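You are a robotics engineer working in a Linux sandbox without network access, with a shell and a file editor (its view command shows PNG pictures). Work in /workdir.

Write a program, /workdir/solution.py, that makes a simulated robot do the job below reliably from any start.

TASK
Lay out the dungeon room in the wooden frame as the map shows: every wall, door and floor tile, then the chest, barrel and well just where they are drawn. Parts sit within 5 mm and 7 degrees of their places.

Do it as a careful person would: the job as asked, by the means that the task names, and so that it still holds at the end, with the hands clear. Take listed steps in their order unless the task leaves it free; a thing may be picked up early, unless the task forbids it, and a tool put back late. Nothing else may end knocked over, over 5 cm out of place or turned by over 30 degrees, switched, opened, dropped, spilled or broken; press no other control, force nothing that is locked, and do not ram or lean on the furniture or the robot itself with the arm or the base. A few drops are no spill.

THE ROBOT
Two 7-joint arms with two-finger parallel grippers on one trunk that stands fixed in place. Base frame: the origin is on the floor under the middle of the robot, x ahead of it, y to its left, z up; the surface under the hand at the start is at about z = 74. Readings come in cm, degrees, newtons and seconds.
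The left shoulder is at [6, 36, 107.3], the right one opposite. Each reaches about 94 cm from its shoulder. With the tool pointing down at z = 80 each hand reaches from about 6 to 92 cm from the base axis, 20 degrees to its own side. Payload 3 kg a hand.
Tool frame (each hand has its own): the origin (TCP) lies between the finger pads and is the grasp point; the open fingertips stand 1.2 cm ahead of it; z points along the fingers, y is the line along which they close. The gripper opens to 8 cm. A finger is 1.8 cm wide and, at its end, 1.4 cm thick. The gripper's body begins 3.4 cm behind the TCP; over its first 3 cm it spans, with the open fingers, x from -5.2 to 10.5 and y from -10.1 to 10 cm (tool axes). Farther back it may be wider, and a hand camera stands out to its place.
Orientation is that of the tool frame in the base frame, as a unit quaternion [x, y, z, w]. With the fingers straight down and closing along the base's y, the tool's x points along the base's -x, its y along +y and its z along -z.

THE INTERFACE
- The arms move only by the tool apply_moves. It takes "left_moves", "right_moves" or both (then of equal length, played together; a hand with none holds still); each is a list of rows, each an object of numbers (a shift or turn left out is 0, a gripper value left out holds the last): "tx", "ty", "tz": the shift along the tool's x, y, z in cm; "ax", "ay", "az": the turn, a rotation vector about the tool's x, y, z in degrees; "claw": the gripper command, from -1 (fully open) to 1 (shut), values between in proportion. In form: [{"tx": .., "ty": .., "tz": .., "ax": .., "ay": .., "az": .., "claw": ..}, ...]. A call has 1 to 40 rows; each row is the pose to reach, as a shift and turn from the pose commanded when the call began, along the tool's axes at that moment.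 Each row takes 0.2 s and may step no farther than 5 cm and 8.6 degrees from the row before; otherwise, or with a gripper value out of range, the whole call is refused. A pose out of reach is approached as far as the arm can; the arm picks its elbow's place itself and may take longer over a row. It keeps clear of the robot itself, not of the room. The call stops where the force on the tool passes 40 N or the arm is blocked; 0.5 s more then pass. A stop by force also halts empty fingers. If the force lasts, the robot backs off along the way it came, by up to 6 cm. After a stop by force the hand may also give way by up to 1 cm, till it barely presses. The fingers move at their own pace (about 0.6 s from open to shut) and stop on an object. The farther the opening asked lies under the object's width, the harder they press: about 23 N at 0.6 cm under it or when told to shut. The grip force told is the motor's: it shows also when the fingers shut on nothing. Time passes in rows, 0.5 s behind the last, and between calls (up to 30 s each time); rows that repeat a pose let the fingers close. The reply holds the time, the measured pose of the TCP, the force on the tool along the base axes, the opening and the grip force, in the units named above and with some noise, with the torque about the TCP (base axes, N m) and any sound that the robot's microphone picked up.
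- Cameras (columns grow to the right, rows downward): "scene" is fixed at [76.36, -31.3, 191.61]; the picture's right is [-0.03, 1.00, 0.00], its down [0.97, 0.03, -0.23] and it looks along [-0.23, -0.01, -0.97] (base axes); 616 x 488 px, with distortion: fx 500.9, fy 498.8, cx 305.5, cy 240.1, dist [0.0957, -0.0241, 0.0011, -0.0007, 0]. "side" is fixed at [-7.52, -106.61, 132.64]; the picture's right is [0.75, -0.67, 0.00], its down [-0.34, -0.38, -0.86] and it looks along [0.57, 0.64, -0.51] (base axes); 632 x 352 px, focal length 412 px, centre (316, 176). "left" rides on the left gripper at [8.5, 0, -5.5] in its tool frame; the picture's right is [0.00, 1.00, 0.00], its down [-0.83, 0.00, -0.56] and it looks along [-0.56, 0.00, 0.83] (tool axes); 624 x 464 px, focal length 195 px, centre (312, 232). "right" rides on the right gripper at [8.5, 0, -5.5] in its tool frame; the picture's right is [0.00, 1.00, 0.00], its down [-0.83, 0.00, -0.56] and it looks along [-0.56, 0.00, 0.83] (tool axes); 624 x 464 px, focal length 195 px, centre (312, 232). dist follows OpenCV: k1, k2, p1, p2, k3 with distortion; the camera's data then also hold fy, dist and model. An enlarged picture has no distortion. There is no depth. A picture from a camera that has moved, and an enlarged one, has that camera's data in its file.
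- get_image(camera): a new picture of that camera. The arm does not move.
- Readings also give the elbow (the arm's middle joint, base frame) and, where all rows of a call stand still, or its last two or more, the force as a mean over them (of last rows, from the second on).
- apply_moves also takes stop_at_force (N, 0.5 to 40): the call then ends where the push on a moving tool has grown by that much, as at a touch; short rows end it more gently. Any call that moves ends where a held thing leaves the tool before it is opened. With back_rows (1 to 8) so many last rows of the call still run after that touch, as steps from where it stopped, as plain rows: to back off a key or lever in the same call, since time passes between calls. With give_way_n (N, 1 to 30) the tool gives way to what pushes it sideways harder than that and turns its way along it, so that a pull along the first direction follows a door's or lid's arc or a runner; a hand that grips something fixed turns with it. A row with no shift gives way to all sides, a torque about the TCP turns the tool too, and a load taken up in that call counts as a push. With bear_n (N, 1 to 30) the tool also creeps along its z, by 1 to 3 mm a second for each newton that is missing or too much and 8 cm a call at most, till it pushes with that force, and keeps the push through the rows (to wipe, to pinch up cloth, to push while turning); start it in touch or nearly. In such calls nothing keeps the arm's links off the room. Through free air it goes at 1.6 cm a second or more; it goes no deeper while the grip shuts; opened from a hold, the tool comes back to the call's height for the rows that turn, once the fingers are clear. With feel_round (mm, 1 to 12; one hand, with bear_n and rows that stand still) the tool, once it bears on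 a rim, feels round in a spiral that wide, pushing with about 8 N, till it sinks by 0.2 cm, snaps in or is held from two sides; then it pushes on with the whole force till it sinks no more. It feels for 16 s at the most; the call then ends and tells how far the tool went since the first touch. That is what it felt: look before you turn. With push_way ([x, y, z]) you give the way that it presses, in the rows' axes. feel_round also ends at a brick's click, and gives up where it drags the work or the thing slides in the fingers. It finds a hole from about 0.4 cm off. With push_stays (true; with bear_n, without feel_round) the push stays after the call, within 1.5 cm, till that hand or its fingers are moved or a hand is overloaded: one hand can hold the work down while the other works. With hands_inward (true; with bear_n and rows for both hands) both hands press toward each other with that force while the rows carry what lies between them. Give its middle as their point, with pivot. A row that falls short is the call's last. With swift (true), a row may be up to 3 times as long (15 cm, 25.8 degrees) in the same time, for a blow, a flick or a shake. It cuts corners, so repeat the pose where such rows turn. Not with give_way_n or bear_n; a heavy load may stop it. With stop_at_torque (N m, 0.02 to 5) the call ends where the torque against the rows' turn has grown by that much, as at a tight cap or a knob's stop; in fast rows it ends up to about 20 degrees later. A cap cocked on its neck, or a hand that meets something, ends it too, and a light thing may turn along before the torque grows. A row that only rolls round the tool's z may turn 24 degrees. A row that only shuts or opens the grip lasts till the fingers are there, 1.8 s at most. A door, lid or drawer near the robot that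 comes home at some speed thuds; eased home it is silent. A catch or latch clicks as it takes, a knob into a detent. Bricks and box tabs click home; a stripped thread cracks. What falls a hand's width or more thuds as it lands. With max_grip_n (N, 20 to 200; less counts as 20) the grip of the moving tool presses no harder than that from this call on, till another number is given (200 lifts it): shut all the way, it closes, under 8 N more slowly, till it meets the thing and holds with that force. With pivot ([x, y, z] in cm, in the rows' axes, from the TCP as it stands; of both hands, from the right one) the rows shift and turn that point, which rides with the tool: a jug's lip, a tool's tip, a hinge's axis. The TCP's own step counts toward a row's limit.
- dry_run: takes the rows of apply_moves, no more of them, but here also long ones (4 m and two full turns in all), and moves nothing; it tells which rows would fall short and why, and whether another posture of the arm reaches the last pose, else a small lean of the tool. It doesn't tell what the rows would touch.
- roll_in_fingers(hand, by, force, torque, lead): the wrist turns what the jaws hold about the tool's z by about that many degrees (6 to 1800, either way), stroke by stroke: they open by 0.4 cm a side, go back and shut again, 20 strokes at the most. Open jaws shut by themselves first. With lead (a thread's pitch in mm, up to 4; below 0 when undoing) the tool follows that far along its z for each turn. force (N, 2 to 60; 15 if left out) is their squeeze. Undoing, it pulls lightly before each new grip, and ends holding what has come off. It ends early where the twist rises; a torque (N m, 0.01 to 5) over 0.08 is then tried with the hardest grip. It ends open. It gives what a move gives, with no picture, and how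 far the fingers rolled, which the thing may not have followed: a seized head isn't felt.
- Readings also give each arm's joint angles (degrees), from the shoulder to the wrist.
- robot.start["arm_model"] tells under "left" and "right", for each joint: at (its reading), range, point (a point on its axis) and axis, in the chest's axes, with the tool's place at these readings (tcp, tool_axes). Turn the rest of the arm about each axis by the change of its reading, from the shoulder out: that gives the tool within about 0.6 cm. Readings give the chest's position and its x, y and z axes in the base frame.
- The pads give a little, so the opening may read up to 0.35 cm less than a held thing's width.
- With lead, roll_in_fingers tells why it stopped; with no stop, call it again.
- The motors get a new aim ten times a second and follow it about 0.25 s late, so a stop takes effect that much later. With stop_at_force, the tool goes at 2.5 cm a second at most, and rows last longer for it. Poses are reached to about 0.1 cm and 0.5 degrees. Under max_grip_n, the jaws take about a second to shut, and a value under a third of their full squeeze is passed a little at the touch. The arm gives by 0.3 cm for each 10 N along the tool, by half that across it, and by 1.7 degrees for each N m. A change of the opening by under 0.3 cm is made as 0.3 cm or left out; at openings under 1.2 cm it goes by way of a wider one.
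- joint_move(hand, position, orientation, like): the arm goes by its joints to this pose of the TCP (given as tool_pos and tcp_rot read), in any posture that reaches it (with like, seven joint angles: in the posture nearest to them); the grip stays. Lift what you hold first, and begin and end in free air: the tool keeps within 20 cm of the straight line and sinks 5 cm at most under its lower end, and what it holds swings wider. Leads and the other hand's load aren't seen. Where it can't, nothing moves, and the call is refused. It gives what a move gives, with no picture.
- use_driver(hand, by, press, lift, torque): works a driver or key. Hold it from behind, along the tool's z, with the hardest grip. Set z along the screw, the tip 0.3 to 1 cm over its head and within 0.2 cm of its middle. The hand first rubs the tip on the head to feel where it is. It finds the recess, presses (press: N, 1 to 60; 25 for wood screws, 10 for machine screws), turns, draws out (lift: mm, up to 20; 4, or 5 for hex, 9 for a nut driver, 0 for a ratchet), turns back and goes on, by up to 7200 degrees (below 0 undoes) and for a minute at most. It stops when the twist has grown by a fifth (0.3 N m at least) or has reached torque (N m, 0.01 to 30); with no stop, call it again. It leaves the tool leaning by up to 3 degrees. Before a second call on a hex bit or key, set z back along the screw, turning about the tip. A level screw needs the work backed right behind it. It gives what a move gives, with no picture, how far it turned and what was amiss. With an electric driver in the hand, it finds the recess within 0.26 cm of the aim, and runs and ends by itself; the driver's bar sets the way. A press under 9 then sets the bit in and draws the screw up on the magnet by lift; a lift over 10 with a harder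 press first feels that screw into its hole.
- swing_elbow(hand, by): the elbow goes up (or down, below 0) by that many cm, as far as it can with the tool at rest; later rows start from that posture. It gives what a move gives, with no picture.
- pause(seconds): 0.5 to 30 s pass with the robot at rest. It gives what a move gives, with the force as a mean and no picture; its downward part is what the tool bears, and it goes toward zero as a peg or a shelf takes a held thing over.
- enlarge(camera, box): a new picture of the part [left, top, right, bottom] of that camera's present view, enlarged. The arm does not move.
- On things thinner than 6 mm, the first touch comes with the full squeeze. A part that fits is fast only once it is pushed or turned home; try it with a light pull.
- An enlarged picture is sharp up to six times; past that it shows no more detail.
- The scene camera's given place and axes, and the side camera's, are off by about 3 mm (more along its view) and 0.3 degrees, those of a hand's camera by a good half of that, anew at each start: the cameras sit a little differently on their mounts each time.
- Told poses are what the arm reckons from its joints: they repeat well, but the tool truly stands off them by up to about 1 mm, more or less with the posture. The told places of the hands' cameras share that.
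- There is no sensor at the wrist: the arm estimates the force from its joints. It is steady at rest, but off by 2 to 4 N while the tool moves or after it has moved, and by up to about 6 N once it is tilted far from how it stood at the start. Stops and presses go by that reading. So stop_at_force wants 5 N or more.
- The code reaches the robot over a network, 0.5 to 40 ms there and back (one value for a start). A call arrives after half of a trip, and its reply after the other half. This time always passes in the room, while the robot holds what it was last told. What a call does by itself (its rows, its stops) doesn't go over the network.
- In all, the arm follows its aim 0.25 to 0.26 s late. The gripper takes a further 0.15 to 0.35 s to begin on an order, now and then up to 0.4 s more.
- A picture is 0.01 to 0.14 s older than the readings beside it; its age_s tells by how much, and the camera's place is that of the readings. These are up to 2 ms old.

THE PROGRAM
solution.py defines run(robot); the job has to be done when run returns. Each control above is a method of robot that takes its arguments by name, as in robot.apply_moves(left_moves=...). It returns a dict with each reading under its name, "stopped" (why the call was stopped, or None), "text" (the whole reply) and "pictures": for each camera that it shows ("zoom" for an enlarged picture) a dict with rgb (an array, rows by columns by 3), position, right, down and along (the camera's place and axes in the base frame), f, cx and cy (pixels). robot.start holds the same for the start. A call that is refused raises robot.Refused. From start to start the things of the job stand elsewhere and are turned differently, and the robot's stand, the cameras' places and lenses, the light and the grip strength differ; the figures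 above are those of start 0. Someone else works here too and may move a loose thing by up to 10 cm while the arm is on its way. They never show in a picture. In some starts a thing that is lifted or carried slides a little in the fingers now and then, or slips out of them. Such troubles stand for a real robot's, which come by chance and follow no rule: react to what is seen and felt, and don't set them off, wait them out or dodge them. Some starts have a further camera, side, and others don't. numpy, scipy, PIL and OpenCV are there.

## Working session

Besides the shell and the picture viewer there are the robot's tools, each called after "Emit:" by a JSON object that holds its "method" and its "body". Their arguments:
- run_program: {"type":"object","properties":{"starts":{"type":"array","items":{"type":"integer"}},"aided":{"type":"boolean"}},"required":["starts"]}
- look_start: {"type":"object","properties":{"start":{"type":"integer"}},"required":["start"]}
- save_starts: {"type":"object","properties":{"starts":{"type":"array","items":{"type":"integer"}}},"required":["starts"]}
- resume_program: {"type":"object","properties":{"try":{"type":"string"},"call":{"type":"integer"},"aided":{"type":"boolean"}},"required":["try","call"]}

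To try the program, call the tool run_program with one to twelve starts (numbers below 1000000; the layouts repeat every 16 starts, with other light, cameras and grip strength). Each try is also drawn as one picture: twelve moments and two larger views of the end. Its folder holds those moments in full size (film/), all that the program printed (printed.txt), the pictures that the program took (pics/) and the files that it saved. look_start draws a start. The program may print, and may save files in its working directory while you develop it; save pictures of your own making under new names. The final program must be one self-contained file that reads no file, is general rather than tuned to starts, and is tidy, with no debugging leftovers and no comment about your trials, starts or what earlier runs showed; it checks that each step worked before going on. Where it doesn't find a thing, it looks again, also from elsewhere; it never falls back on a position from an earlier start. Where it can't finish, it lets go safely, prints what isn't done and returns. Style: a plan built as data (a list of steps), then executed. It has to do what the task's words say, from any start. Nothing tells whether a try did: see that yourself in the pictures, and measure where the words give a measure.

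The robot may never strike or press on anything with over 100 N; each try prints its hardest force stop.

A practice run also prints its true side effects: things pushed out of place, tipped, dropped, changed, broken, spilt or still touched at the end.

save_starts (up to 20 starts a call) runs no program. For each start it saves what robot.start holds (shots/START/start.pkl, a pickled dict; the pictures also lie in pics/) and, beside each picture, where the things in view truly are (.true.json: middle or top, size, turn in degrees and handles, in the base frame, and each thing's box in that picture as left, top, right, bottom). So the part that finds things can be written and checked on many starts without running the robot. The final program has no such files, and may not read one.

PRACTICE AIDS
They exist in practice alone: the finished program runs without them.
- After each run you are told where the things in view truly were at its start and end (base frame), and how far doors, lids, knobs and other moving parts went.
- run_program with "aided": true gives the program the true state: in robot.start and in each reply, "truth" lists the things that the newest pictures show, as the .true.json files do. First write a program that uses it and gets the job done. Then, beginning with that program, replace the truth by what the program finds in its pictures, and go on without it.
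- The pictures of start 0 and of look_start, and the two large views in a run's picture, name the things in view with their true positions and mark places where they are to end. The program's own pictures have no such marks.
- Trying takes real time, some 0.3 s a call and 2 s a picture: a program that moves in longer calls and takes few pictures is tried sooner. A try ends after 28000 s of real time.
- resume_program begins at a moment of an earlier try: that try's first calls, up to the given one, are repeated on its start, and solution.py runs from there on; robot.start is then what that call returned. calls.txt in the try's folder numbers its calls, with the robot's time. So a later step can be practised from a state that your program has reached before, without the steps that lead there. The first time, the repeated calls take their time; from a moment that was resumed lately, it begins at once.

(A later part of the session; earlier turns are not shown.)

View /workdir/dev/o.png

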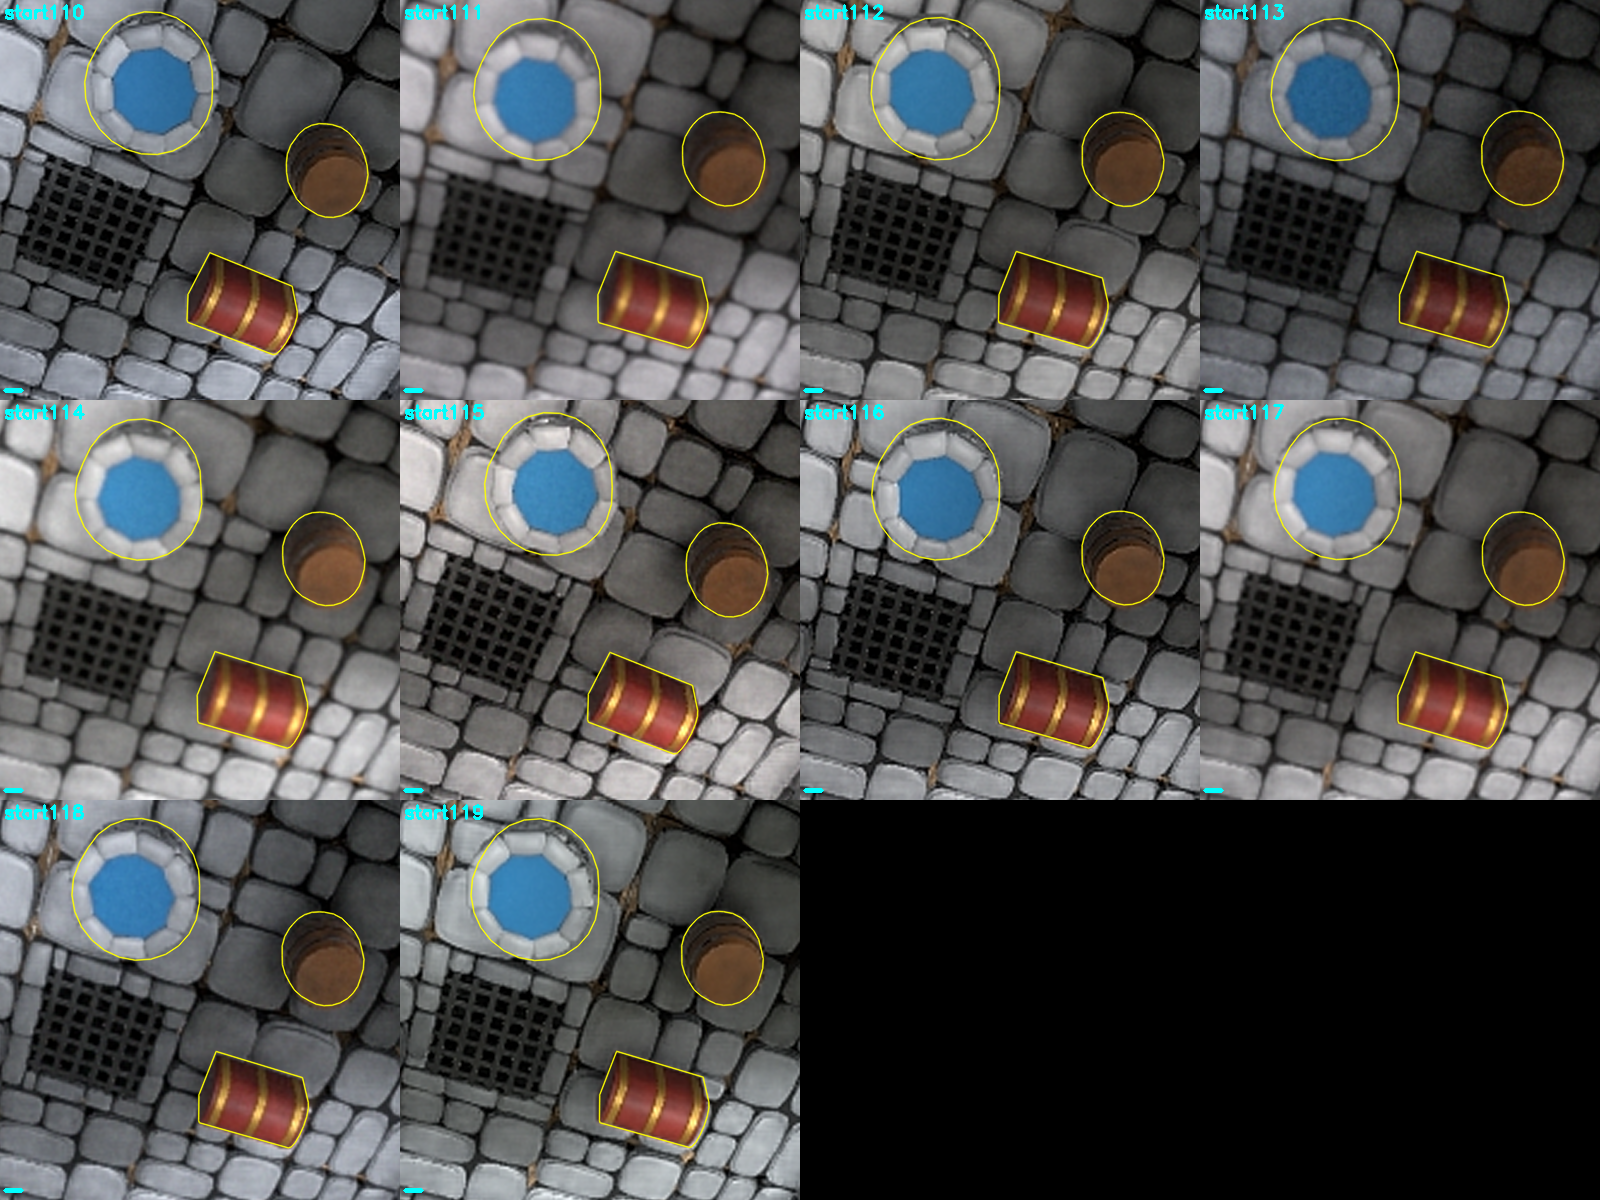

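```bash
cd /workdir; for r in runs/0*_start{15,47,63,79,95,111}; do [ -f $r/log.txt ] && echo $r $(grep -o "barrel([^)]*)" $r/log.txt | head -3 | tr '\n' ' ') $(grep -m2 "MOVE barrel" $r/log.txt | cut -c1-170); done; grep -o "barrel([^)]*)" runs/035_start111/log.txt; cat src/i_moves.py
```

```text
runs/016_start15 barrel(88.4,-62.6,-5) barrel(88.4,-62.6,-5) barrel(88.4,-62.6,-5)
runs/017_start15
runs/018_start15
runs/019_start15
runs/020_start15 barrel(88.4,-62.6,74.1 y-5 t0) barrel(90.4,-63.1,75.2 y79 t90) barrel(90.3,-63.1,75.2 y-12 t90)
runs/021_start15 barrel(81.3,-66.7,74.1 y-7 t0) barrel(80.4,-67.3,75.2 y32 t90) barrel(80.5,-67.4,75.2 y120 t90)
runs/022_start15 barrel(81.4,-66.6,74.1 y-6 t0) barrel(37.1,-64.2,75.2 y30 t90) barrel(32.2,-64.5,74.3 y120 t15) [376 p12] MOVE barrel (87.6,-63.3,75.2 y25 t90) hand [ 27. -45. -149.] -> (37.1,-64.2,75.2 y30 t90) [ 31. -42. -144.] w2.14 c4.1 s0.0,0 way0.0 ASIDE [439 p25] MOVE barrel (36.9,-64.2,75.2 y119 t90) hand [ 11. -20. 29.] -> (32.2,-64.5,74.3 y120 t15) [-26. 45. 30.] w2.14 c1.8 s0.0,0 way0.0 ASIDE
runs/023_start47 barrel(88.5,-62.7,31) barrel(88.5,-62.7,31) barrel(81.5,-66.6,74.1 y29 t0) [444 p77] MOVE barrel (87.7,-63.3,75.1 y25 t90) hand [ 27. -45. -149.] -> (37.1,-64.2,75.1 y30 t90) [ 31. -42. -144.] w2.14 c4.1 s0.0,0 way0.0 ASIDE [511 p90] MOVE barrel (37.1,-64.4,75.1 y119 t90) hand [ 11. -20. 29.] -> (32.2,-64.5,74.3 y120 t15) [-26. 45. 30.] w2.14 c1.8 s0.0,0 way0.0 ASIDE
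runs/025_start63 barrel(88.4,-62.6,3) barrel(88.4,-62.6,3) barrel(81.4,-66.5,74.1 y6 t0) [339 p72] MOVE barrel (87.7,-63.4,75.2 y112 t90) hand [ 25. -37. -146.] -> (37.0,-64.1,75.2 y120 t90) [ 30. -33. -138.] w2.14 c6.4 s0.0,0 way0.0 ASIDE [400 p85] MOVE barrel (34.9,-65.9,75.2 y51 t90) hand [-41. 33. 51.] -> (29.7,-66.8,74.3 y60 t15) [ 19. -11. 60.] w2.14 c2.1 s0.0,0 way0.0 ASIDE
runs/026_start79 barrel(88.4,-62.5,2) barrel(88.4,-62.5,2) barrel(81.5,-66.5,74.1 y1 t0) [519 p114] MOVE barrel (87.7,-63.2,75.2 y116 t90) hand [ 24. -38. -148.] -> (67.8,-68.5,74.3 y180 t15) [-30. 4. -87.] w2.14 c4.4 s0.0,0 way0.0 ASIDE [927 p203] MOVE barrel (67.7,-68.2,74.1 y3 t0) hand [ 0. 0. 93.] -> (58.6,-34.4,75.9 y0 t0) [ 0. 0. 90.] w2.14 c0.0 s0,0 way0.6
runs/032_start95 barrel(88.4,-62.6,4) barrel(88.4,-62.6,4) barrel(81.4,-66.5,74.0 y1 t0) [335 p72] MOVE barrel (87.5,-63.3,75.1 y116 t90) hand [ 23. -47. -154.] -> (36.1,-64.5,74.2 y150 t15) [ -19. 11. -120.] w2.14 c2.4 s0.0,0 way0.0 ASIDE [743 p161] MOVE barrel (36.1,-64.2,74.0 y7 t0) hand [ 0. 0. 97.] -> (58.5,-34.4,75.8 y-0 t0) [ 0. -0. 90.] w2.14 c0.0 s0,0 way0.6
runs/035_start111 barrel(88.5,-62.6,19) barrel(88.5,-62.6,19) barrel(81.5,-66.6,74.1 y-1 t0) [397 p76] MOVE barrel (87.8,-63.2,75.2 y114 t90) hand [ 26. -46. -150.] -> (40.0,7.9,74.3 y-90 t15) [ -5. -23. 3.] w2.14 c4.7 s0.0,0 way0.0 ASIDE [906 p184] MOVE barrel (39.5,7.9,74.1 y-1 t0) hand [ 0. 0. 119.] -> (58.7,-34.4,75.9 y0 t0) [ 0. 0. 120.] w2.14 c0.0 s0,0 way0.6
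barrel(88.5,-62.6,19)
barrel(88.5,-62.6,19)
barrel(81.5,-66.6,74.1 y-1 t0)
barrel(39.5,7.9,4)
barrel(39.5,7.9,-1)
barrel(58.7,-34.3,75.9 y-29 t0)


# ---------------------------------------------------------------------------- choosing moves

HEADROOM = 1.3              # between what travels and what it passes
SLIDE = 1.6                 # more under a load that passes over pieces, as it may slide in the fingers
MOST_TILT = 62              # of a hand that holds a piece
DRAG = 8.0                  # how far a finger draws a piece that cannot be taken
BLOCKER_COST = 6.0          # of setting a piece aside, against the costs of grasps and ways


@dataclass
class Way:
    """The poses through which a piece is brought down; it is let go at the last."""
    poses: list
    cost: float = 0.0
    outward: np.ndarray = None  # for a way into the frame: away from the tiles that it meets,
    level: float = None         # and the height at which the piece comes to rest

    @property
    def precise(self):
        """Whether it needs a hand that points down and holds the piece squarely."""
        return self.outward is not None

    def hands(self, grasp_pose):
        return [pose @ grasp_pose for pose in self.poses]


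@dataclass
class Move:
    piece: Body
    grasp: Grasp
    way: Way
    blockers: list


@dataclass
class Drag:
    """The shut fingers press on a piece in this pose, and draw it by this shift."""
    piece: Body
    hand: np.ndarray
    shift: np.ndarray
    blockers: list


def hand_tilt(pose):
    return 180 - tilt_of(pose)


def hands(poses, opening):
    return [Body(hand_form(round(opening, 1)), pose) for pose in poses]


class Planner:
    """Finds grasps and routes that are in reach and touch nothing."""

    def __init__(self, scene, arm):
        self.scene, self.arm = scene, arm
        self.setbacks = Counter()       # how often an approach to a piece has led to trouble,
        self.setback_poses = []         # and where the hand was to take the piece each time

    def note_setback(self, move, hand):
        self.setbacks[move.piece, move.grasp.approach] += 1
        self.setback_poses.append(hand)

    def in_vain(self, hand):
        """Whether taking from about this pose has led to trouble time and again."""
        offsets = [inverse(hand) @ pose for pose in self.setback_poses]
        return sum(length(offset[:3, 3]) < 2.5 and length(turn_of(offset)) < 20 for offset in offsets) >= 3

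    def backed_off(self, hand):
        """The pose from which the hand looks at a piece before it comes straight in."""
        rise = max(self.scene.table + WALL_TOP + HEADROOM + 1.8 - hand[2, 3], 3.0)
        return hand @ shifted(z=-min(rise / -hand[2, 2], 10.0))

    def blockers_of_taking(self, piece, grasp, in_sight):
        hand = piece.pose @ grasp.before
        above = self.backed_off(hand)
        if self.arm.leeway(above) < 0 or self.in_vain(hand):
            return None
        if hands([hand], grasp.opening)[0].touches(piece, 0.15):
            return None
        poses = self.arm.path(hand, [above], 3.0) + [hand, raised(hand, 2.5)]
        return self.scene.blockers(hands(poses, grasp.opening) + [Body(SIGHT, hand)] * in_sight, ignore=piece)

    def blockers_of_putting(self, piece, grasp_pose, width, way, margin=0.0):
        poses = way.hands(grasp_pose)
        if min(map(self.arm.leeway, poses)) < 5 * margin:
            return None
        poses.append(raised(poses[-1], 2.0))
        return self.scene.blockers(hands(poses, width + 2 * PLAY), margin, piece)

    def allows(self, hold, way):
        """Whether the hand, as it really holds the piece, can go down the way."""
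        return self.blockers_of_putting(hold.piece, hold.hand, hold.grasp.width, way, -0.25) == []

    def strain(self, hand, most_tilt):
        """How awkward a pose is for the arm; infinite if it will not do."""
        if hand_tilt(hand) > most_tilt or (leeway := self.arm.leeway(hand)) < 0:
            return np.inf
        return hand_tilt(hand) / 10 + max(1 - leeway / 5, 0)

    def best_move(self, pieces, ways, grasps=None):
        """The easiest way to bring one of the pieces down one of the ways, or None."""
        if not ways:
            return None
        most_tilt = 24 if ways[0].precise else MOST_TILT
        takings = [(length(piece.place - ways[0].poses[-1][:3, 3]) / 25 + grasp.cost
                    + self.strain(piece.pose @ grasp.before, most_tilt)
                    + 2 * max(self.setbacks[piece, grasp.approach] - 1, 0), piece, grasp)
                   for piece in pieces for grasp in (piece.form.grasps if grasps is None else grasps)
                   if grasp.square or not ways[0].precise]
        best, least = None, np.inf
        for cost, piece, grasp in sorted(takings, key=first_item):
            if cost >= least:
                break
            hand = piece.pose @ grasp.before
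            before = self.blockers_of_taking(piece, grasp, ways[0].precise)
            if before is None:
                continue
            puttings = [(cost + way.cost + self.strain(end, most_tilt)
                         + abs(self.arm.yaw(end) - self.arm.yaw(hand)) / 400, way)
                        for way in ways for end in way.hands(grasp.pose)[-1:]]
            for total, way in sorted(puttings, key=first_item):
                if total + BLOCKER_COST * len(before) >= least:
                    break
                after = self.blockers_of_putting(piece, grasp.pose, grasp.width, way)
                blockers = list(dict.fromkeys(before + (after or [])))
                total += BLOCKER_COST * len(blockers)
                if after is not None and total < least:
                    if not self.arm.reaches(self.backed_off(hand), hand):
                        break
                    best, least = Move(piece, grasp, way, blockers), total
        return best

    def ways_aside(self, piece, landing=np.eye(4)):
        """Ways to put the piece on a free spot of the mat, upright or as the landing has it."""
        period = piece.form.period or 60 if tilt_of(landing) < 1 else 360
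        return [Way([upright(*spot + rise * UP, yaw) @ landing for rise in (HEADROOM + 0.5, 0.0)],
                    rank / 2)
                for rank, spot in enumerate(self.scene.free_spots(piece, self.arm))
                for yaw in range(0, period, 30)]

    def grasps_between(self, piece, landing):
        """Grasps that suit a piece both as it lies and as it is to land, whichever way up that is."""
        form, poses = piece.form, [raised(landing, self.scene.table), piece.pose]
        terrain, grasps = Terrain(self.scene.fixed, self.scene.table, wider=0.25), []
        for (axis, zone), side, angle in itertools.product(form.zones, (-1, 1), np.arange(0, 360, 7.5)):
            closing, across = side * np.eye(3)[axis], np.eye(3)[axis - 1]
            turn = shifted(turn=angle * closing)
            turn[:3, :3] = turn[:3, :3] @ np.column_stack([across, closing, np.cross(across, closing)])
            if max(hand_tilt(pose @ turn) for pose in poses) > MOST_TILT:
                continue
            width = np.ptp(zone[:, axis])
            tips = lattice(*([span.mean()] if index == axis else spaced(span[0] - 1.2, span[1] + 1.2, 0.2)
                             for index, span in enumerate(zone.T)))
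            pads = tips[:, None] + carried(turn, PAD)
            area = ((pads > zone[0]) & (pads < zone[1])).all(-1).sum(1) * PAD_STEP ** 2
            cost = 3 * np.maximum(1.6 - area, 0) + 0.3 * length(tips - 1.5 * turn[:3, 2] - form.middle)
            fit = area >= (0.3 if form.period else 0.7)     # a round thing is squeezed out
            hand = carried(turn @ shifted(z=-TIP), hand_form(round(width + 2 * PLAY, 1)).edges)
            for pose in poses:
                points = hand @ pose[:3, :3].T
                low = points[points[:, 2] < WALL_TOP + 0.5]
                fit[fit] = terrain.room_under(carried(pose, tips[fit])[:, None] + low) > 0.2
            grasps += [Grasp(shifted(*tips[index]) @ turn @ shifted(z=-TIP), width, cost[index])
                       for index in spread_out(tips, np.where(fit, -cost, -np.inf), 0.9, 8)]
        return grasps

    def move_aside(self, piece):
        """The easiest move of the piece to a free spot, as near to upright as can be; or None."""
        is_round = not piece.form.period
        if is_round and abs(piece.pose[2, 2]) > 0.99:       # the fingers fit best along the walls
            x, y, _ = self.scene.frame.pose[:3, 0] @ piece.pose[:3, :3]
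            piece.pose = piece.pose @ upright(yaw=np.degrees(np.arctan2(y, x)))
        if tilt_of(piece.pose) < 5 and (move := self.best_move([piece], self.ways_aside(piece))):
            return move
        for landing in landings(piece):
            grasps = self.grasps_between(piece, landing)
            if is_round:                                    # the shutting fingers turn it into line
                grasps = [Grasp(about(piece.form.middle, shifted(turn=twist * piece.pose[2, :3])) @ grasp.pose,
                                grasp.width, grasp.cost + abs(twist) / 3)
                          for grasp in grasps for twist in (0, -6, 6, -12, 12, -18, 18)]
            if grasps and (move := self.best_move([piece], self.ways_aside(piece, landing), grasps)):
                return move
        return None

    def met_by_dragging(self, piece, body, shift, margin):
        """The blockers of the piece, or of the hand on it, while it is drawn by this shift."""
        return self.scene.blockers([Body(body.form, shifted(*shift * part + 0.6 * UP) @ body.pose)
                                    for part in (0.25, 0.5, 0.75, 1.0)], margin, piece)

    def drag(self, piece):
        """The easiest way to draw a piece that cannot be taken into the open, or None."""
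        def gain(shift):
            end = (top + shift)[None]
            room = min(body.gap_to(end) for body in (scene.frame, scene.board))
            from_walls = min((body.gap_to(end + 3 * UP) for body in scene.laid), default=5)
            return min(room, 12) + min(from_walls, 5) + min(self.arm.leeway(hand_pose(end[0])), 5)

        scene, points, middle = self.scene, carried(piece.pose, piece.form.faces[0]), piece.bounds.mean(0)
        top = np.r_[middle[:2], points[length((points - middle)[:, :2]) < 0.7, 2].max(initial=middle[2])]
        peaks = points[spread_out(points * (1, 1, 0), points[:, 2], 2.5, 3)]
        shifts = sorted((far * upright(yaw=yaw)[:3, 0] for far in (DRAG, DRAG / 2) for yaw in range(0, 360, 30)),
                        key=gain, reverse=True)
        for margin in (-0.1, -0.6):         # if need be, it scrapes along what it lies against
            free = [(shift, met) for shift in shifts
                    if (met := self.met_by_dragging(piece, piece, shift, margin)) is not None]
            if free:
                return next(filter(None, (self.drag_at(piece, spot, free[:3]) for spot in (top, *peaks))), None)
        return None

    def drag_at(self, piece, spot, shifts):
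        """The easiest drag with the fingers on this spot, by one of the (shift, blockers), or None."""
        def touching(yaw, lean, skew):
            hand = hand_pose((0, 0, 0), yaw, lean) @ shifted(turn=(skew, 0, 0))
            tips = carried(hand, np.vstack([corners(pad) for pad in finger_boxes(0)[:2]]))
            return shifted(*spot - tips[tips[:, 2] < tips[:, 2].min() + 0.2].mean(0)) @ hand

        arm, points = self.arm, carried(piece.pose, piece.form.faces[0])
        poses = itertools.starmap(touching, lattice(spaced(0, 355, 5), spaced(-60, 60, 7.5), spaced(-24, 24, 8)))
        best, least = None, np.inf
        for cost, hand in sorted(((self.strain(hand, 65), hand) for hand in poses), key=first_item):
            if cost >= least:
                break
            above = self.backed_off(hand)
            way_in = hands([raised(hand, 0.3)] + arm.path(hand, [above], 2.0), 0)
            before = self.scene.blockers(way_in, ignore=piece)
            if before is None or arm.leeway(above) < 0 or min(body.gap_to(points) for body in way_in) < 0.1:
                continue
            for rank, (shift, met) in enumerate(shifts):
                after = self.met_by_dragging(piece, way_in[0], shift, -0.1)
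                blockers = list(dict.fromkeys(before + met + (after or [])))
                total = cost + rank + BLOCKER_COST * len(blockers)
                if after is not None and total < least and arm.reaches(above, hand):
                    best, least = Drag(piece, hand, shift, blockers), total
        return best

    def is_free(self, pose, margin):
        return self.arm.leeway(pose) > 0 and self.scene.blockers(hands([pose], WIDE_OPEN), margin) == []

    def route(self, goal, opening, load=None):
        """The poses that lead to the goal, or None. A load goes low, and around tall things."""
        def room(pose):
            return min(ground.room_under(carried(pose, points)) - more for ground, points, more in passing)

        arm, scene, start = self.arm, self.scene, self.arm.pose
        terrain = Terrain(scene.bodies, scene.table + (0.0 if load else WALL_TOP))
        shell, middle = hand_form(round(opening, 1)).shell, np.zeros(3)
        passing = [(terrain, shell, 0.0)]
        if load:
            held = inverse(start) @ load.pose
            shell, middle = carried(held, load.form.shell), carried(held, load.form.bounds.mean(0))
            pieces = Terrain([scene.board, *scene.laid, *scene.loose], scene.table - SLIDE)
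            passing += [(terrain, shell, 0.0), (pieces, shell, SLIDE)]
        bottom, end = min(((carried(pose, shell)[:, 2].min(), pose) for pose in (start, goal)),
                          key=first_item)
        line = terrain.track([carried(start, middle), carried(goal, middle)], bottom - HEADROOM,
                             end[2, 3] + 3.4 - bottom, arm)
        along = np.r_[0, np.cumsum(length(np.diff(line, axis=0)) + 1e-6)]
        steps = max(along[-1] / (2.2 if load else 4.0), length(arm.angles(goal) - arm.angles(start)) / 7.5)
        parts = spaced(0, 1, 1 / max(steps, 1))
        places = np.column_stack([np.interp(parts * along[-1], along, axis) for axis in line.T])
        poses = [shifted(*place - carried(pose, middle)[:2]) @ pose
                 for place, pose in zip(places, arm.between(start, goal, parts))]
        leeway = min(arm.leeway(start), arm.leeway(goal), 0)
        for _ in range(3):
            poses[1:-1] = [arm.within_reach(pose, leeway) for pose in poses[1:-1]]
            heights = np.array([pose[2, 3] for pose in poses])
            needed = heights + [HEADROOM - room(pose) for pose in poses]
            heights = np.maximum(heights, grey_closing(maximum_filter1d(needed, 3), 4, mode="nearest"))
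            poses = [at_height(pose, z) for pose, z in zip(poses, heights)]
            if min(map(arm.leeway, poses)) > leeway - 1.0:
                return [poses[0], *poses, poses[-1], goal]
        return None


def landings(piece):
    """How a piece may be put on the mat, the best first: upright, on its side if it is upside down,
    tipped so that it falls into one of these, or as it lies now."""
    def tipped(rest):
        body, turns = Body(piece.form, rest), [rest]
        for angle, (x, y) in itertools.product((15, 30, 45), ((1, 0), (-1, 0), (0, 1), (0, -1))):
            to_edge = ((body.edges - body.middle) @ (x, y, 0)).max()
            if angle < np.degrees(np.arctan2(to_edge, body.middle[2])) - 13:
                turns.append(shifted(turn=(-angle * y, angle * x, 0)) @ rest)
        return turns

    rests, turns = piece.form.rests, tipped(np.eye(4))
    if tilt_of(piece.pose) > 110:
        turns += sorted(joined(tipped(rest) for rest in rests if abs(tilt_of(rest) - 90) < 1),
                        key=lambda turn: round(abs(tilt_of(turn) - 90)))
    if tilt_of(piece.pose) > 45:
        turns.append(max(rests, key=lambda rest: rest[2, :3] @ piece.pose[2, :3]))
    bodies = [Body(piece.form, turn) for turn in turns]
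    return [shifted(*-body.middle[:2], -body.bottom) @ body.pose for body in bodies]
```

```bash
cd /workdir; cat src/b_models.py src/c_arm.py
```

```text
# ---------------------------------------------------------------------------- shapes

TIP = 1.2                   # the fingertips stand this far ahead of the TCP
FINGER_WIDTH = 1.8
WIDE_OPEN = 8.0
PLAY = 0.55                 # between an open finger and the piece
GRAIN = 0.25                # the spacing of points on surfaces
FINGERS_DOWN = shifted(turn=(0, 180, 0))


def hand_pose(place, yaw=0.0, lean=0.0):
    """Fingers down; at yaw 0 the camera is on the robot's side and a lean lifts the fingers away."""
    return upright(*place, yaw) @ FINGERS_DOWN @ shifted(turn=(0, -lean, 0))


@dataclass(eq=False)
class Grasp:
    """A way to hold a piece. To gain reach, the hand may come to it askew or off centre."""
    pose: np.ndarray        # of the hand, in the axes of the piece that it holds
    width: float
    cost: float
    skew: float = 0.0       # the shutting fingers tip the piece by this much
    sweep: int = 0          # +1 or -1: one wide open finger draws the piece to the middle

    @property
    def square(self):
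        return not (self.skew or self.sweep)

    @property
    def opening(self):
        return WIDE_OPEN if self.sweep else self.width + 2 * PLAY + abs(self.skew) / 30

    @property
    def approach(self):
        """What grasps have in common that differ only in the place of the fingertips."""
        return tuple(self.pose[:3, 1:3].round(2).flat)

    @cached_property
    def before(self):
        """The hand's pose by the piece at rest."""
        if self.square:
            return self.pose
        aside = self.sweep * ((WIDE_OPEN - self.width) / 2 - PLAY - abs(self.skew) / 60)
        pose = self.pose @ about((0, 0, TIP), shifted(turn=(self.skew, 0, 0))) @ shifted(y=aside)
        tips = carried(pose, np.vstack([corners(part) for part in finger_boxes(self.opening)]))
        return raised(pose, max(0.2 - tips[:, 2].min(), 0))


def pinch(point, closing, width, cost=0.0, depth=0.0, skews=(0,), sweeps=(0,)):
    """The grasps that close along one level direction, with the fingertips so far past a point."""
    return [Grasp(hand_pose(point, closing + side, lean) @ shifted(z=depth - TIP), width,
                  cost + abs(skew) / 2 + 4 * abs(sweep), skew, sweep)
            for side in (-90, 90) for lean in np.arange(-52.5, 53, 7.5)
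            for skew in skews for sweep in sweeps]


@dataclass(eq=False)
class Form:
    """The shape of a thing. A piece has its origin under its middle."""
    blocks: list            # boxes that enclose it
    solids: list = ()       # convex parts that make its outline in a picture
    period: float = 360     # the least turn about the vertical that leaves it alike; 0 if round
    grasps: list = ()       # for when it stands upright
    zones: list = ()        # (axis, box): parts that can be pinched along that axis, any way up
    has_top: bool = True    # whether its two ends differ

    @cached_property
    def edges(self):
        return np.vstack([surface(block, 0.6, 2) for block in self.blocks])

    @cached_property
    def shell(self):
        return np.vstack([surface(block, 0.7) for block in self.blocks])

    @cached_property
    def probes(self):
        """Points a little under its surface."""
        points = np.vstack([surface(grown(block, -0.35), 1.1) for block in self.blocks])
        return points if self.period else points * (0.75, 0.75, 1)

    @cached_property
    def planes(self):
        return [ConvexHull(solid).equations for solid in self.solids]

    @cached_property
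    def faces(self):
        """Points all over its surface, with the normals there."""
        points, normals = [], []
        for solid in self.solids:
            hull = ConvexHull(solid)
            triangles = solid[hull.simplices]
            areas = length(np.cross(*(triangles[:, 1:] - triangles[:, :1]).swapaxes(0, 1)))
            chance = np.random.default_rng(0)
            picks = chance.choice(len(areas), int(hull.area / GRAIN ** 2), p=areas / areas.sum())
            points.append((chance.dirichlet((1, 1, 1), len(picks))[..., None] * triangles[picks]).sum(1))
            normals.append(hull.equations[picks, :3])
        points, normals = np.vstack(points), np.vstack(normals)
        outer = self.gaps(points + 0.03 * normals) > 0.01
        return points[outer], normals[outer]

    @cached_property
    def rests(self):
        """The poses in which it has a face on the ground, by their tilt."""
        rests = []
        for plane in ConvexHull(self.edges).equations:
            axis = np.cross(plane[:3], -UP) + (1e-6, 0, 0)
            rest = shifted(z=-plane[3], turn=unit(axis) * np.degrees(np.arccos(np.clip(-plane[2], -1, 1))))
            if all(rest[2, :3] @ other[2, :3] < 0.99 for other in rests):
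                rests.append(rest)
        return sorted((rest for rest in rests if self.has_top or tilt_of(rest) < 100), key=tilt_of)

    @cached_property
    def middle(self):
        return self.faces[0].mean(0)

    def gaps(self, points):
        """About how far the points lie outside of it."""
        return np.min([(points @ planes[:, :3].T + planes[:, 3]).max(1) for planes in self.planes], 0)

    @cached_property
    def reach(self):
        return length(self.edges).max()

    @cached_property
    def bounds(self):
        return np.array([self.edges.min(0), self.edges.max(0)])


@dataclass(eq=False)
class Body:
    form: Form
    pose: np.ndarray
    kind: str = None
    match: float = 1.0          # the share of its outline that the survey found
    doubtful: bool = False      # another form or turn would look much the same
    inspected: bool = False     # it and its surroundings have been measured from nearby
    skin: "Skin" = None         # how it looked when it was last handled
    former: list = field(default_factory=list)      # the places from which it has been taken

    @property
    def place(self):
        return self.pose[:3, 3]

    @property
    def middle(self):
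        return carried(self.pose, self.form.middle)

    @property
    def edges(self):
        return carried(self.pose, self.form.edges)

    @property
    def bounds(self):
        points = np.vstack(self.solids)
        return np.array([points.min(0), points.max(0)])

    @property
    def bottom(self):
        return self.bounds[0, 2]

    @property
    def solids(self):
        return [carried(self.pose, solid) for solid in self.form.solids]

    def gaps_to(self, points):
        return gaps_to_boxes(carried(inverse(self.pose), points), np.array(self.form.blocks))

    def gap_to(self, points):
        return self.gaps_to(points).min()

    def is_at(self, pose, sideways, upward, turn):
        """Whether it is that near to the pose, or to one in which it would look the same."""
        miss = inverse(pose) @ self.pose
        yaw = wrapped(yaw_of(miss), self.form.period or 1)
        return (length(miss[:2, 3]) < sideways and abs(miss[2, 3]) < upward
                and max(abs(yaw), tilt_of(miss)) < turn)

    def touches(self, other, margin):
        if other.gap_to(self.place[None]) > self.form.reach + margin:
            return False
        if self.gap_to(other.place[None]) > other.form.reach + margin:
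            return False
        return self.gap_to(other.edges) < margin or other.gap_to(self.edges) < margin


# ---------------------------------------------------------------------------- the things

TABLE_ABOUT = 74.0
MAT_LOW, MAT_HIGH = (18.0, -100.0), (100.0, 28.0)       # where pieces may lie

CELLS = 4
CELL = 5.17                 # pitch of the frame's grid
FRAME_INNER = 10.35         # half widths of the frame; its origin is the middle of its floor
FRAME_OUTER = 11.95
FRAME_FLOOR = 0.9           # above the table
RIM = 0.6                   # above the frame's floor
WHOLE, SIDE = (-FRAME_OUTER, FRAME_OUTER), np.array([FRAME_INNER, FRAME_OUTER])
FRAME = Form([box(WHOLE, WHOLE, (-FRAME_FLOOR, 0))]
             + [box(*spans, (0, RIM)) for side in (SIDE, -SIDE)
                for spans in ((side, WHOLE), (WHOLE, side))],
             [corners(grown(box(WHOLE, WHOLE, (-FRAME_FLOOR, RIM)), 0.15))])

PLAN_SIDE = 24.1            # the square plan on the map; the map's origin is its middle
MAP_SPAN, MAP_FOOT = (-14.5, 28.1), -15.2
MAP = Form([box(MAP_SPAN, (MAP_FOOT, -MAP_FOOT), (-13.0, 0.0))],
           [np.array([(x, y, z) for x in np.add(MAP_SPAN, (-0.3, 0.3))
                      for y, z in ((-15.7, 0.3), (15.6, 0.3), (15.6, -1.0), (-5.8, -17.2))])])

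TILE = 5.08
HALF = TILE / 2
PAVING = 0.9
WALL_TOP = 5.9
WALL_MIDDLE = 1.98
WALL_THICK = 1.06
WALL_SPAN = WALL_MIDDLE + np.array([-0.5, 0.5]) * WALL_THICK

FLOOR = box((-HALF, HALF), (-HALF, HALF), (0.0, PAVING))
NORTH_WALL = box((-HALF, HALF), WALL_SPAN, (0.0, WALL_TOP))
WEST_WALL = box(-WALL_SPAN, (-HALF, HALF), (0.0, WALL_TOP))
PAVED = [corners(box((-HALF, HALF), (-HALF, HALF), (0.0, 0.25))), corners(FLOOR, 0.2)]
NORTH_STONES, WEST_STONES = corners(NORTH_WALL, 0.15), corners(WEST_WALL, 0.15)
LID = [(x, 0.85 * np.cos(a), 1.5 + 0.6 * np.sin(a))
       for x in (-1.48, 1.48) for a in np.linspace(0, np.pi, 9)]
CHEST_BOX = box((-1.48, 1.48), (-0.85, 0.85), (0, 2.1))


def plates(*blocks):
    return [(axis, block) for block in blocks for axis in range(3)]


def diameters(width, heights):
    across = box((-width / 2, width / 2), (-0.45, 0.45), heights)
    return [(0, across), (1, across[:, [1, 0, 2]])]


SMALL = {"depth": 0.53, "skews": (0, -6, 6)}
FAR = {"skews": (0, -8, 8, -15, 15, -22, 22), "sweeps": (0, -1, 1)}
FLAT = Form(
    [FLOOR], PAVED, 90,
    joined(pinch((0, along, z), 0, TILE, cost + abs(along))
           + pinch((along, 0, z), 90, TILE, cost + abs(along))
           for z, cost in ((0.2, 0), (0.42, 1), (0.65, 2), (0.85, 3))
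           for along in (0, -1, 1, -1.9, 1.9)),
    plates(FLOOR))
STRAIGHT = Form(
    [FLOOR, NORTH_WALL], PAVED + [NORTH_STONES], 360,
    joined([pinch((0, WALL_MIDDLE, 3.9), 90, WALL_THICK), pinch((0, WALL_MIDDLE, 4.2), 0, TILE, 2)]
           + [pinch((x, WALL_MIDDLE, 4.5), 90, WALL_THICK, 3, **FAR) for x in (-1.6, 1.6)]),
    plates(FLOOR, NORTH_WALL))
CORNER = Form(
    [FLOOR, NORTH_WALL, WEST_WALL], STRAIGHT.solids + [WEST_STONES], 360,
    joined(pinch((along, WALL_MIDDLE, z), 90, WALL_THICK, cost, **more)
           + pinch((-WALL_MIDDLE, -along, z), 0, WALL_THICK, cost, **more)
           for along, z, cost, more in ((0.4, 3.9, 0, {}), (1.6, 4.4, 2, FAR))),
    plates(FLOOR, NORTH_WALL, WEST_WALL))
CHEST = Form(
    [CHEST_BOX], [np.vstack([lattice(*CHEST_BOX.T[:2], (0,)), LID])], 180,
    pinch((0, 0, 1.38), 0, 2.96, **SMALL) + pinch((0, 0, 1.38), 90, 1.7, 0.5, **SMALL),
    plates(CHEST_BOX))
BARREL = Form(
    [box((-1.05, 1.05), (-1.05, 1.05), (0, 2.75))],
    [revolved([(0.8, 0), (1.01, 0.7), (1.07, 1.38), (1.01, 2.05), (0.8, 2.75)])], 0,
    joined(pinch((0, 0, 1.38), closing, 2.14, **SMALL) for closing in range(0, 180, 10)),
    diameters(2.14, (0.85, 1.9)) + [(2, box((-0.6, 0.6), (-0.6, 0.6), (0, 2.75)))], has_top=False)
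WELL = Form(
    [box((-1.6, 1.6), (-1.6, 1.6), (0, 2.0))],
    [revolved([(1.46, 0), (1.6, 0.2), (1.6, 1.8), (1.46, 2.0)])], 0,
    joined(pinch((0, 0, 1.38), closing, 3.2, **SMALL) for closing in range(0, 180, 10)),
    diameters(3.2, (0.1, 1.9)) + [(2, box((-1.2, 1.2), (-1.2, 1.2), (0, 2.0)))])
WATER = Form(WELL.blocks, [revolved([(0.98, 1.8), (0.98, 1.82)])], 0)

FORMS = {"flagstone": FLAT, "grate": FLAT, "wall": STRAIGHT, "door": STRAIGHT,
         "corner": CORNER, "door corner": CORNER, "chest": CHEST, "barrel": BARREL, "well": WELL}
PROPS = ("chest", "barrel", "well")

HAND_BODY = [box((-2.1, 2.1), (-9.4, 9.4), (-11.6, -3.4)),
             box((-2.1, 2.1), (-10.2, 10.2), (-11.6, -4.1)),
             box((7.2, 10.9), (-1.5, 1.5), (-8.5, -4.9)),
             box((2.0, 8.0), (-0.7, 0.7), (-10.0, -6.7)),
             box((-5.3, -2.1), (-2.0, 2.0), (-8.3, -4.4)),
             box((-3.0, 3.0), (-9.0, 9.0), (-15.5, -11.0)),
             box((-4.3, 4.3), (-4.3, 4.3), (-26.0, -11.0))]
# The space through which the hand's camera sees what the fingers hold.
SIGHT = Form([box((x - 0.45, x + 0.45), (0.24 * x - 2.4, 2.4 - 0.24 * x), (0.25 - 0.73 * x, 1.15 - 0.73 * x))
              for x in spaced(3.4, 8.5, 0.85)])

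PAD_STEP = 0.3
PAD = lattice(spaced(-0.75, 0.75, PAD_STEP), [0.0], spaced(-1.65, -0.15, PAD_STEP))     # from the tips


def finger_boxes(opening):
    parts = [(0.95, 0.0, 1.45, -0.65, TIP), (1.05, 0.8, 2.0, -1.5, -0.6),
             (1.1, 1.05, 2.55, -3.4, -1.5)]
    return [box((-half, half), (side * (opening / 2 + inner), side * (opening / 2 + outer)), span)
            for half, inner, outer, *span in parts for side in (-1, 1)]


@lru_cache
def hand_form(opening):
    return Form(HAND_BODY + finger_boxes(opening))


# ---------------------------------------------------------------------------- the arm

class Arm:
    """Moves one hand to poses in the base frame."""

    SPAN = (22.0, 71.7)                 # how near to the shoulder and how far the wrist can be
    UPPER_ARM, FOREARM, FOREARM_KINK = 32.7, 39.3, 12.1
    WRIST_BACK, WRIST_ASIDE, MOST_BACKBEND = 20.7, 8.8, 24.0
    ROLL_MIDDLE, ROLL_RANGE = 45.0, 158.0
    EASY_POSTURE = [0, -15, 0, 140, 0, 55, 0]

    def __init__(self, robot, hand):
        self.robot, self.hand = robot, hand
        chest = np.array(robot.start["chest position"])
        self.shoulder = chest + robot.start["arm_model"][hand]["point"][1]
        self.home = hand_pose(self.around(45, 0, TABLE_ABOUT + 30))
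        self.offset = np.zeros(3)       # from the tool's told place to where its camera puts it
        self.note(robot.start)

    def note(self, reply):
        self.pose = np.eye(4)
        self.pose[:3, :3] = Rotation.from_quat(reply[self.hand + "_tcp_rot"]).as_matrix()
        self.pose[:3, 3] = reply[self.hand + "_tool_pos"] + self.offset
        self.opening = reply[self.hand + "_opening"]
        self.elbow = reply[self.hand + "_elbow"]
        self.joints = reply[self.hand + "_joint angles"]
        self.dropped = "left the tool" in (reply.get("stopped") or "")
        return reply.get("stopped")

    def agree_with(self, pose):
        self.offset += pose[:3, 3] - self.pose[:3, 3]
        self.pose = pose

    def bearing(self, place):
        return np.degrees(np.arctan2(place[1] - self.shoulder[1], place[0] - self.shoulder[0]))

    def around(self, radius, bearing, z):
        """The point at this distance and bearing from the shoulder."""
        return carried(upright(*self.shoulder[:2], z, bearing), (radius, 0.0, 0.0))

    def roll(self, pose):
        """About how far the last joint is wound from the middle of its range."""
        x, y, _ = (self.shoulder - pose[:3, 3]) @ pose[:3, :3]
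        return wrapped(np.degrees(np.arctan2(y, x)) - self.ROLL_MIDDLE)

    def yaw(self, pose):
        """The hand's yaw, counted the way that the last joint can wind to it."""
        about_there = self.bearing(pose[:3, 3]) + self.ROLL_MIDDLE + self.roll(pose)
        return about_there + wrapped(yaw_of(pose @ FINGERS_DOWN) - about_there)

    def angles(self, pose):
        """The hand's lean as a level rotation vector, and its yaw."""
        yaw = self.yaw(pose)
        return np.r_[turn_of(pose @ FINGERS_DOWN @ upright(yaw=-yaw))[:2], yaw]

    def wrist(self, pose):
        back = carried(pose, (0.0, 0.0, -self.WRIST_BACK))
        inward = self.shoulder - back
        return back + self.WRIST_ASIDE * unit(inward - pose[:3, 2] * (inward @ pose[:3, 2]))

    def backbend(self, pose, reach):
        """How far the hand bends up from the forearm, with the wrist there and the elbow high."""
        span = length(reach)
        cosine = (span ** 2 + self.FOREARM ** 2 - self.UPPER_ARM ** 2) / (2 * span * self.FOREARM)
        pitch = np.arcsin(reach[2] / span) - np.arccos(min(cosine, 1)) - np.radians(self.FOREARM_KINK)
        over_forearm = np.r_[-np.sin(pitch) * unit(reach[:2]), np.cos(pitch)]
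        return np.degrees(np.arcsin(np.clip(over_forearm @ pose[:3, 2], -1, 1)))

    def leeway(self, pose):
        """Roughly how many cm the pose lies within the arm's reach."""
        reach = self.wrist(pose) - self.shoulder
        turn = min(self.ROLL_RANGE - abs(self.roll(pose)), self.MOST_BACKBEND - self.backbend(pose, reach))
        return min(length(reach) - self.SPAN[0], self.SPAN[1] - length(reach), turn / 5)

    def within_reach(self, pose, leeway):
        """The pose, shifted toward the shoulder or away from it as far as it takes to have that leeway."""
        outward = unit((pose[:3, 3] - self.shoulder) * (1, 1, 0))
        poses = (shifted(*far * outward) @ pose for far in sorted(spaced(-14, 14, 0.5), key=abs))
        return next((other for other in poses if self.leeway(other) >= leeway), pose)

    def between(self, start, goal, parts):
        """The poses at these parts of the straight way from start to goal."""
        first, last = (np.r_[pose[:3, 3], self.angles(pose)] for pose in (start, goal))
        return [shifted(x, y, z, (lean_x, lean_y, 0.0)) @ upright(yaw=yaw) @ FINGERS_DOWN
                for x, y, z, lean_x, lean_y, yaw in first + np.outer(parts, last - first)]

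    def path(self, start, goals, step=4.5, turn=7.8):
        """The poses on the straight ways from goal to goal, at most so far apart."""
        poses = []
        for start, goal in zip([start, *goals], goals):
            steps = max(length(goal[:3, 3] - start[:3, 3]) / step,
                        length(self.angles(goal) - self.angles(start)) / turn, 1)
            poses += self.between(start, goal, spaced(0, 1, 1 / steps)[1:])
        return poses

    def rows(self, poses, opening=None):
        rows, turn = [], np.zeros(3)
        for pose in poses:
            step = inverse(self.pose) @ pose
            either_way = turn_of(step) - np.outer((0, 360), unit(turn_of(step)))
            turn = either_way[length(either_way - turn).argmin()]
            rows.append(dict(zip(("tx", "ty", "tz", "ax", "ay", "az"), np.r_[step[:3, 3], turn].tolist())))
            if opening is not None:
                rows[-1]["claw"] = float(np.clip(1 - 2 * opening / WIDE_OPEN, -1, 1))
        return {self.hand + "_moves": rows}

    def reaches(self, *goals):
        """Whether the robot itself expects to get through these poses."""
        poses = self.path(self.pose, goals, 9, 15)
        return "short" not in self.robot.dry_run(**self.rows(poses))["text"]

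    def move(self, *goals, opening=None, step=4.5, **options):
        """Go through the goals. Returns why it stopped early, or None."""
        poses = self.path(self.pose, goals, step) + [goals[-1]]
        for first in range(0, len(poses), 40):
            batch = poses[first:first + 40]
            stopped = self.note(self.robot.apply_moves(**self.rows(batch, opening), **options))
            miss = inverse(batch[-1]) @ self.pose
            if stopped:
                return stopped
            if length(miss[:3, 3]) > 0.5 or length(turn_of(miss)) > 2.5:
                return "the hand fell short"
        return None

    def grip(self, opening):
        return self.note(self.robot.apply_moves(**self.rows([self.pose], opening)))

    def square_elbow(self):
        """Bring the elbow back over the arm's line if it has wandered to one side."""
        across = unit(np.cross(self.wrist(self.pose) - self.shoulder, UP))
        if abs((self.elbow - self.shoulder) @ across) > 7.0:
            self.note(self.robot.swing_elbow(hand=self.hand, by=15))

    @property
    def wound(self):
        """Whether the joints that roll the upper arm or the forearm have wound up."""
        return abs(self.joints[2]) > 80 or abs(self.joints[4]) > 110

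    def unwind(self):
        turn = Rotation.from_matrix(self.home[:3, :3]).as_quat()
        self.note(self.robot.joint_move(hand=self.hand, position=self.home[:3, 3].tolist(),
                                        orientation=turn.tolist(), like=self.EASY_POSTURE))
```

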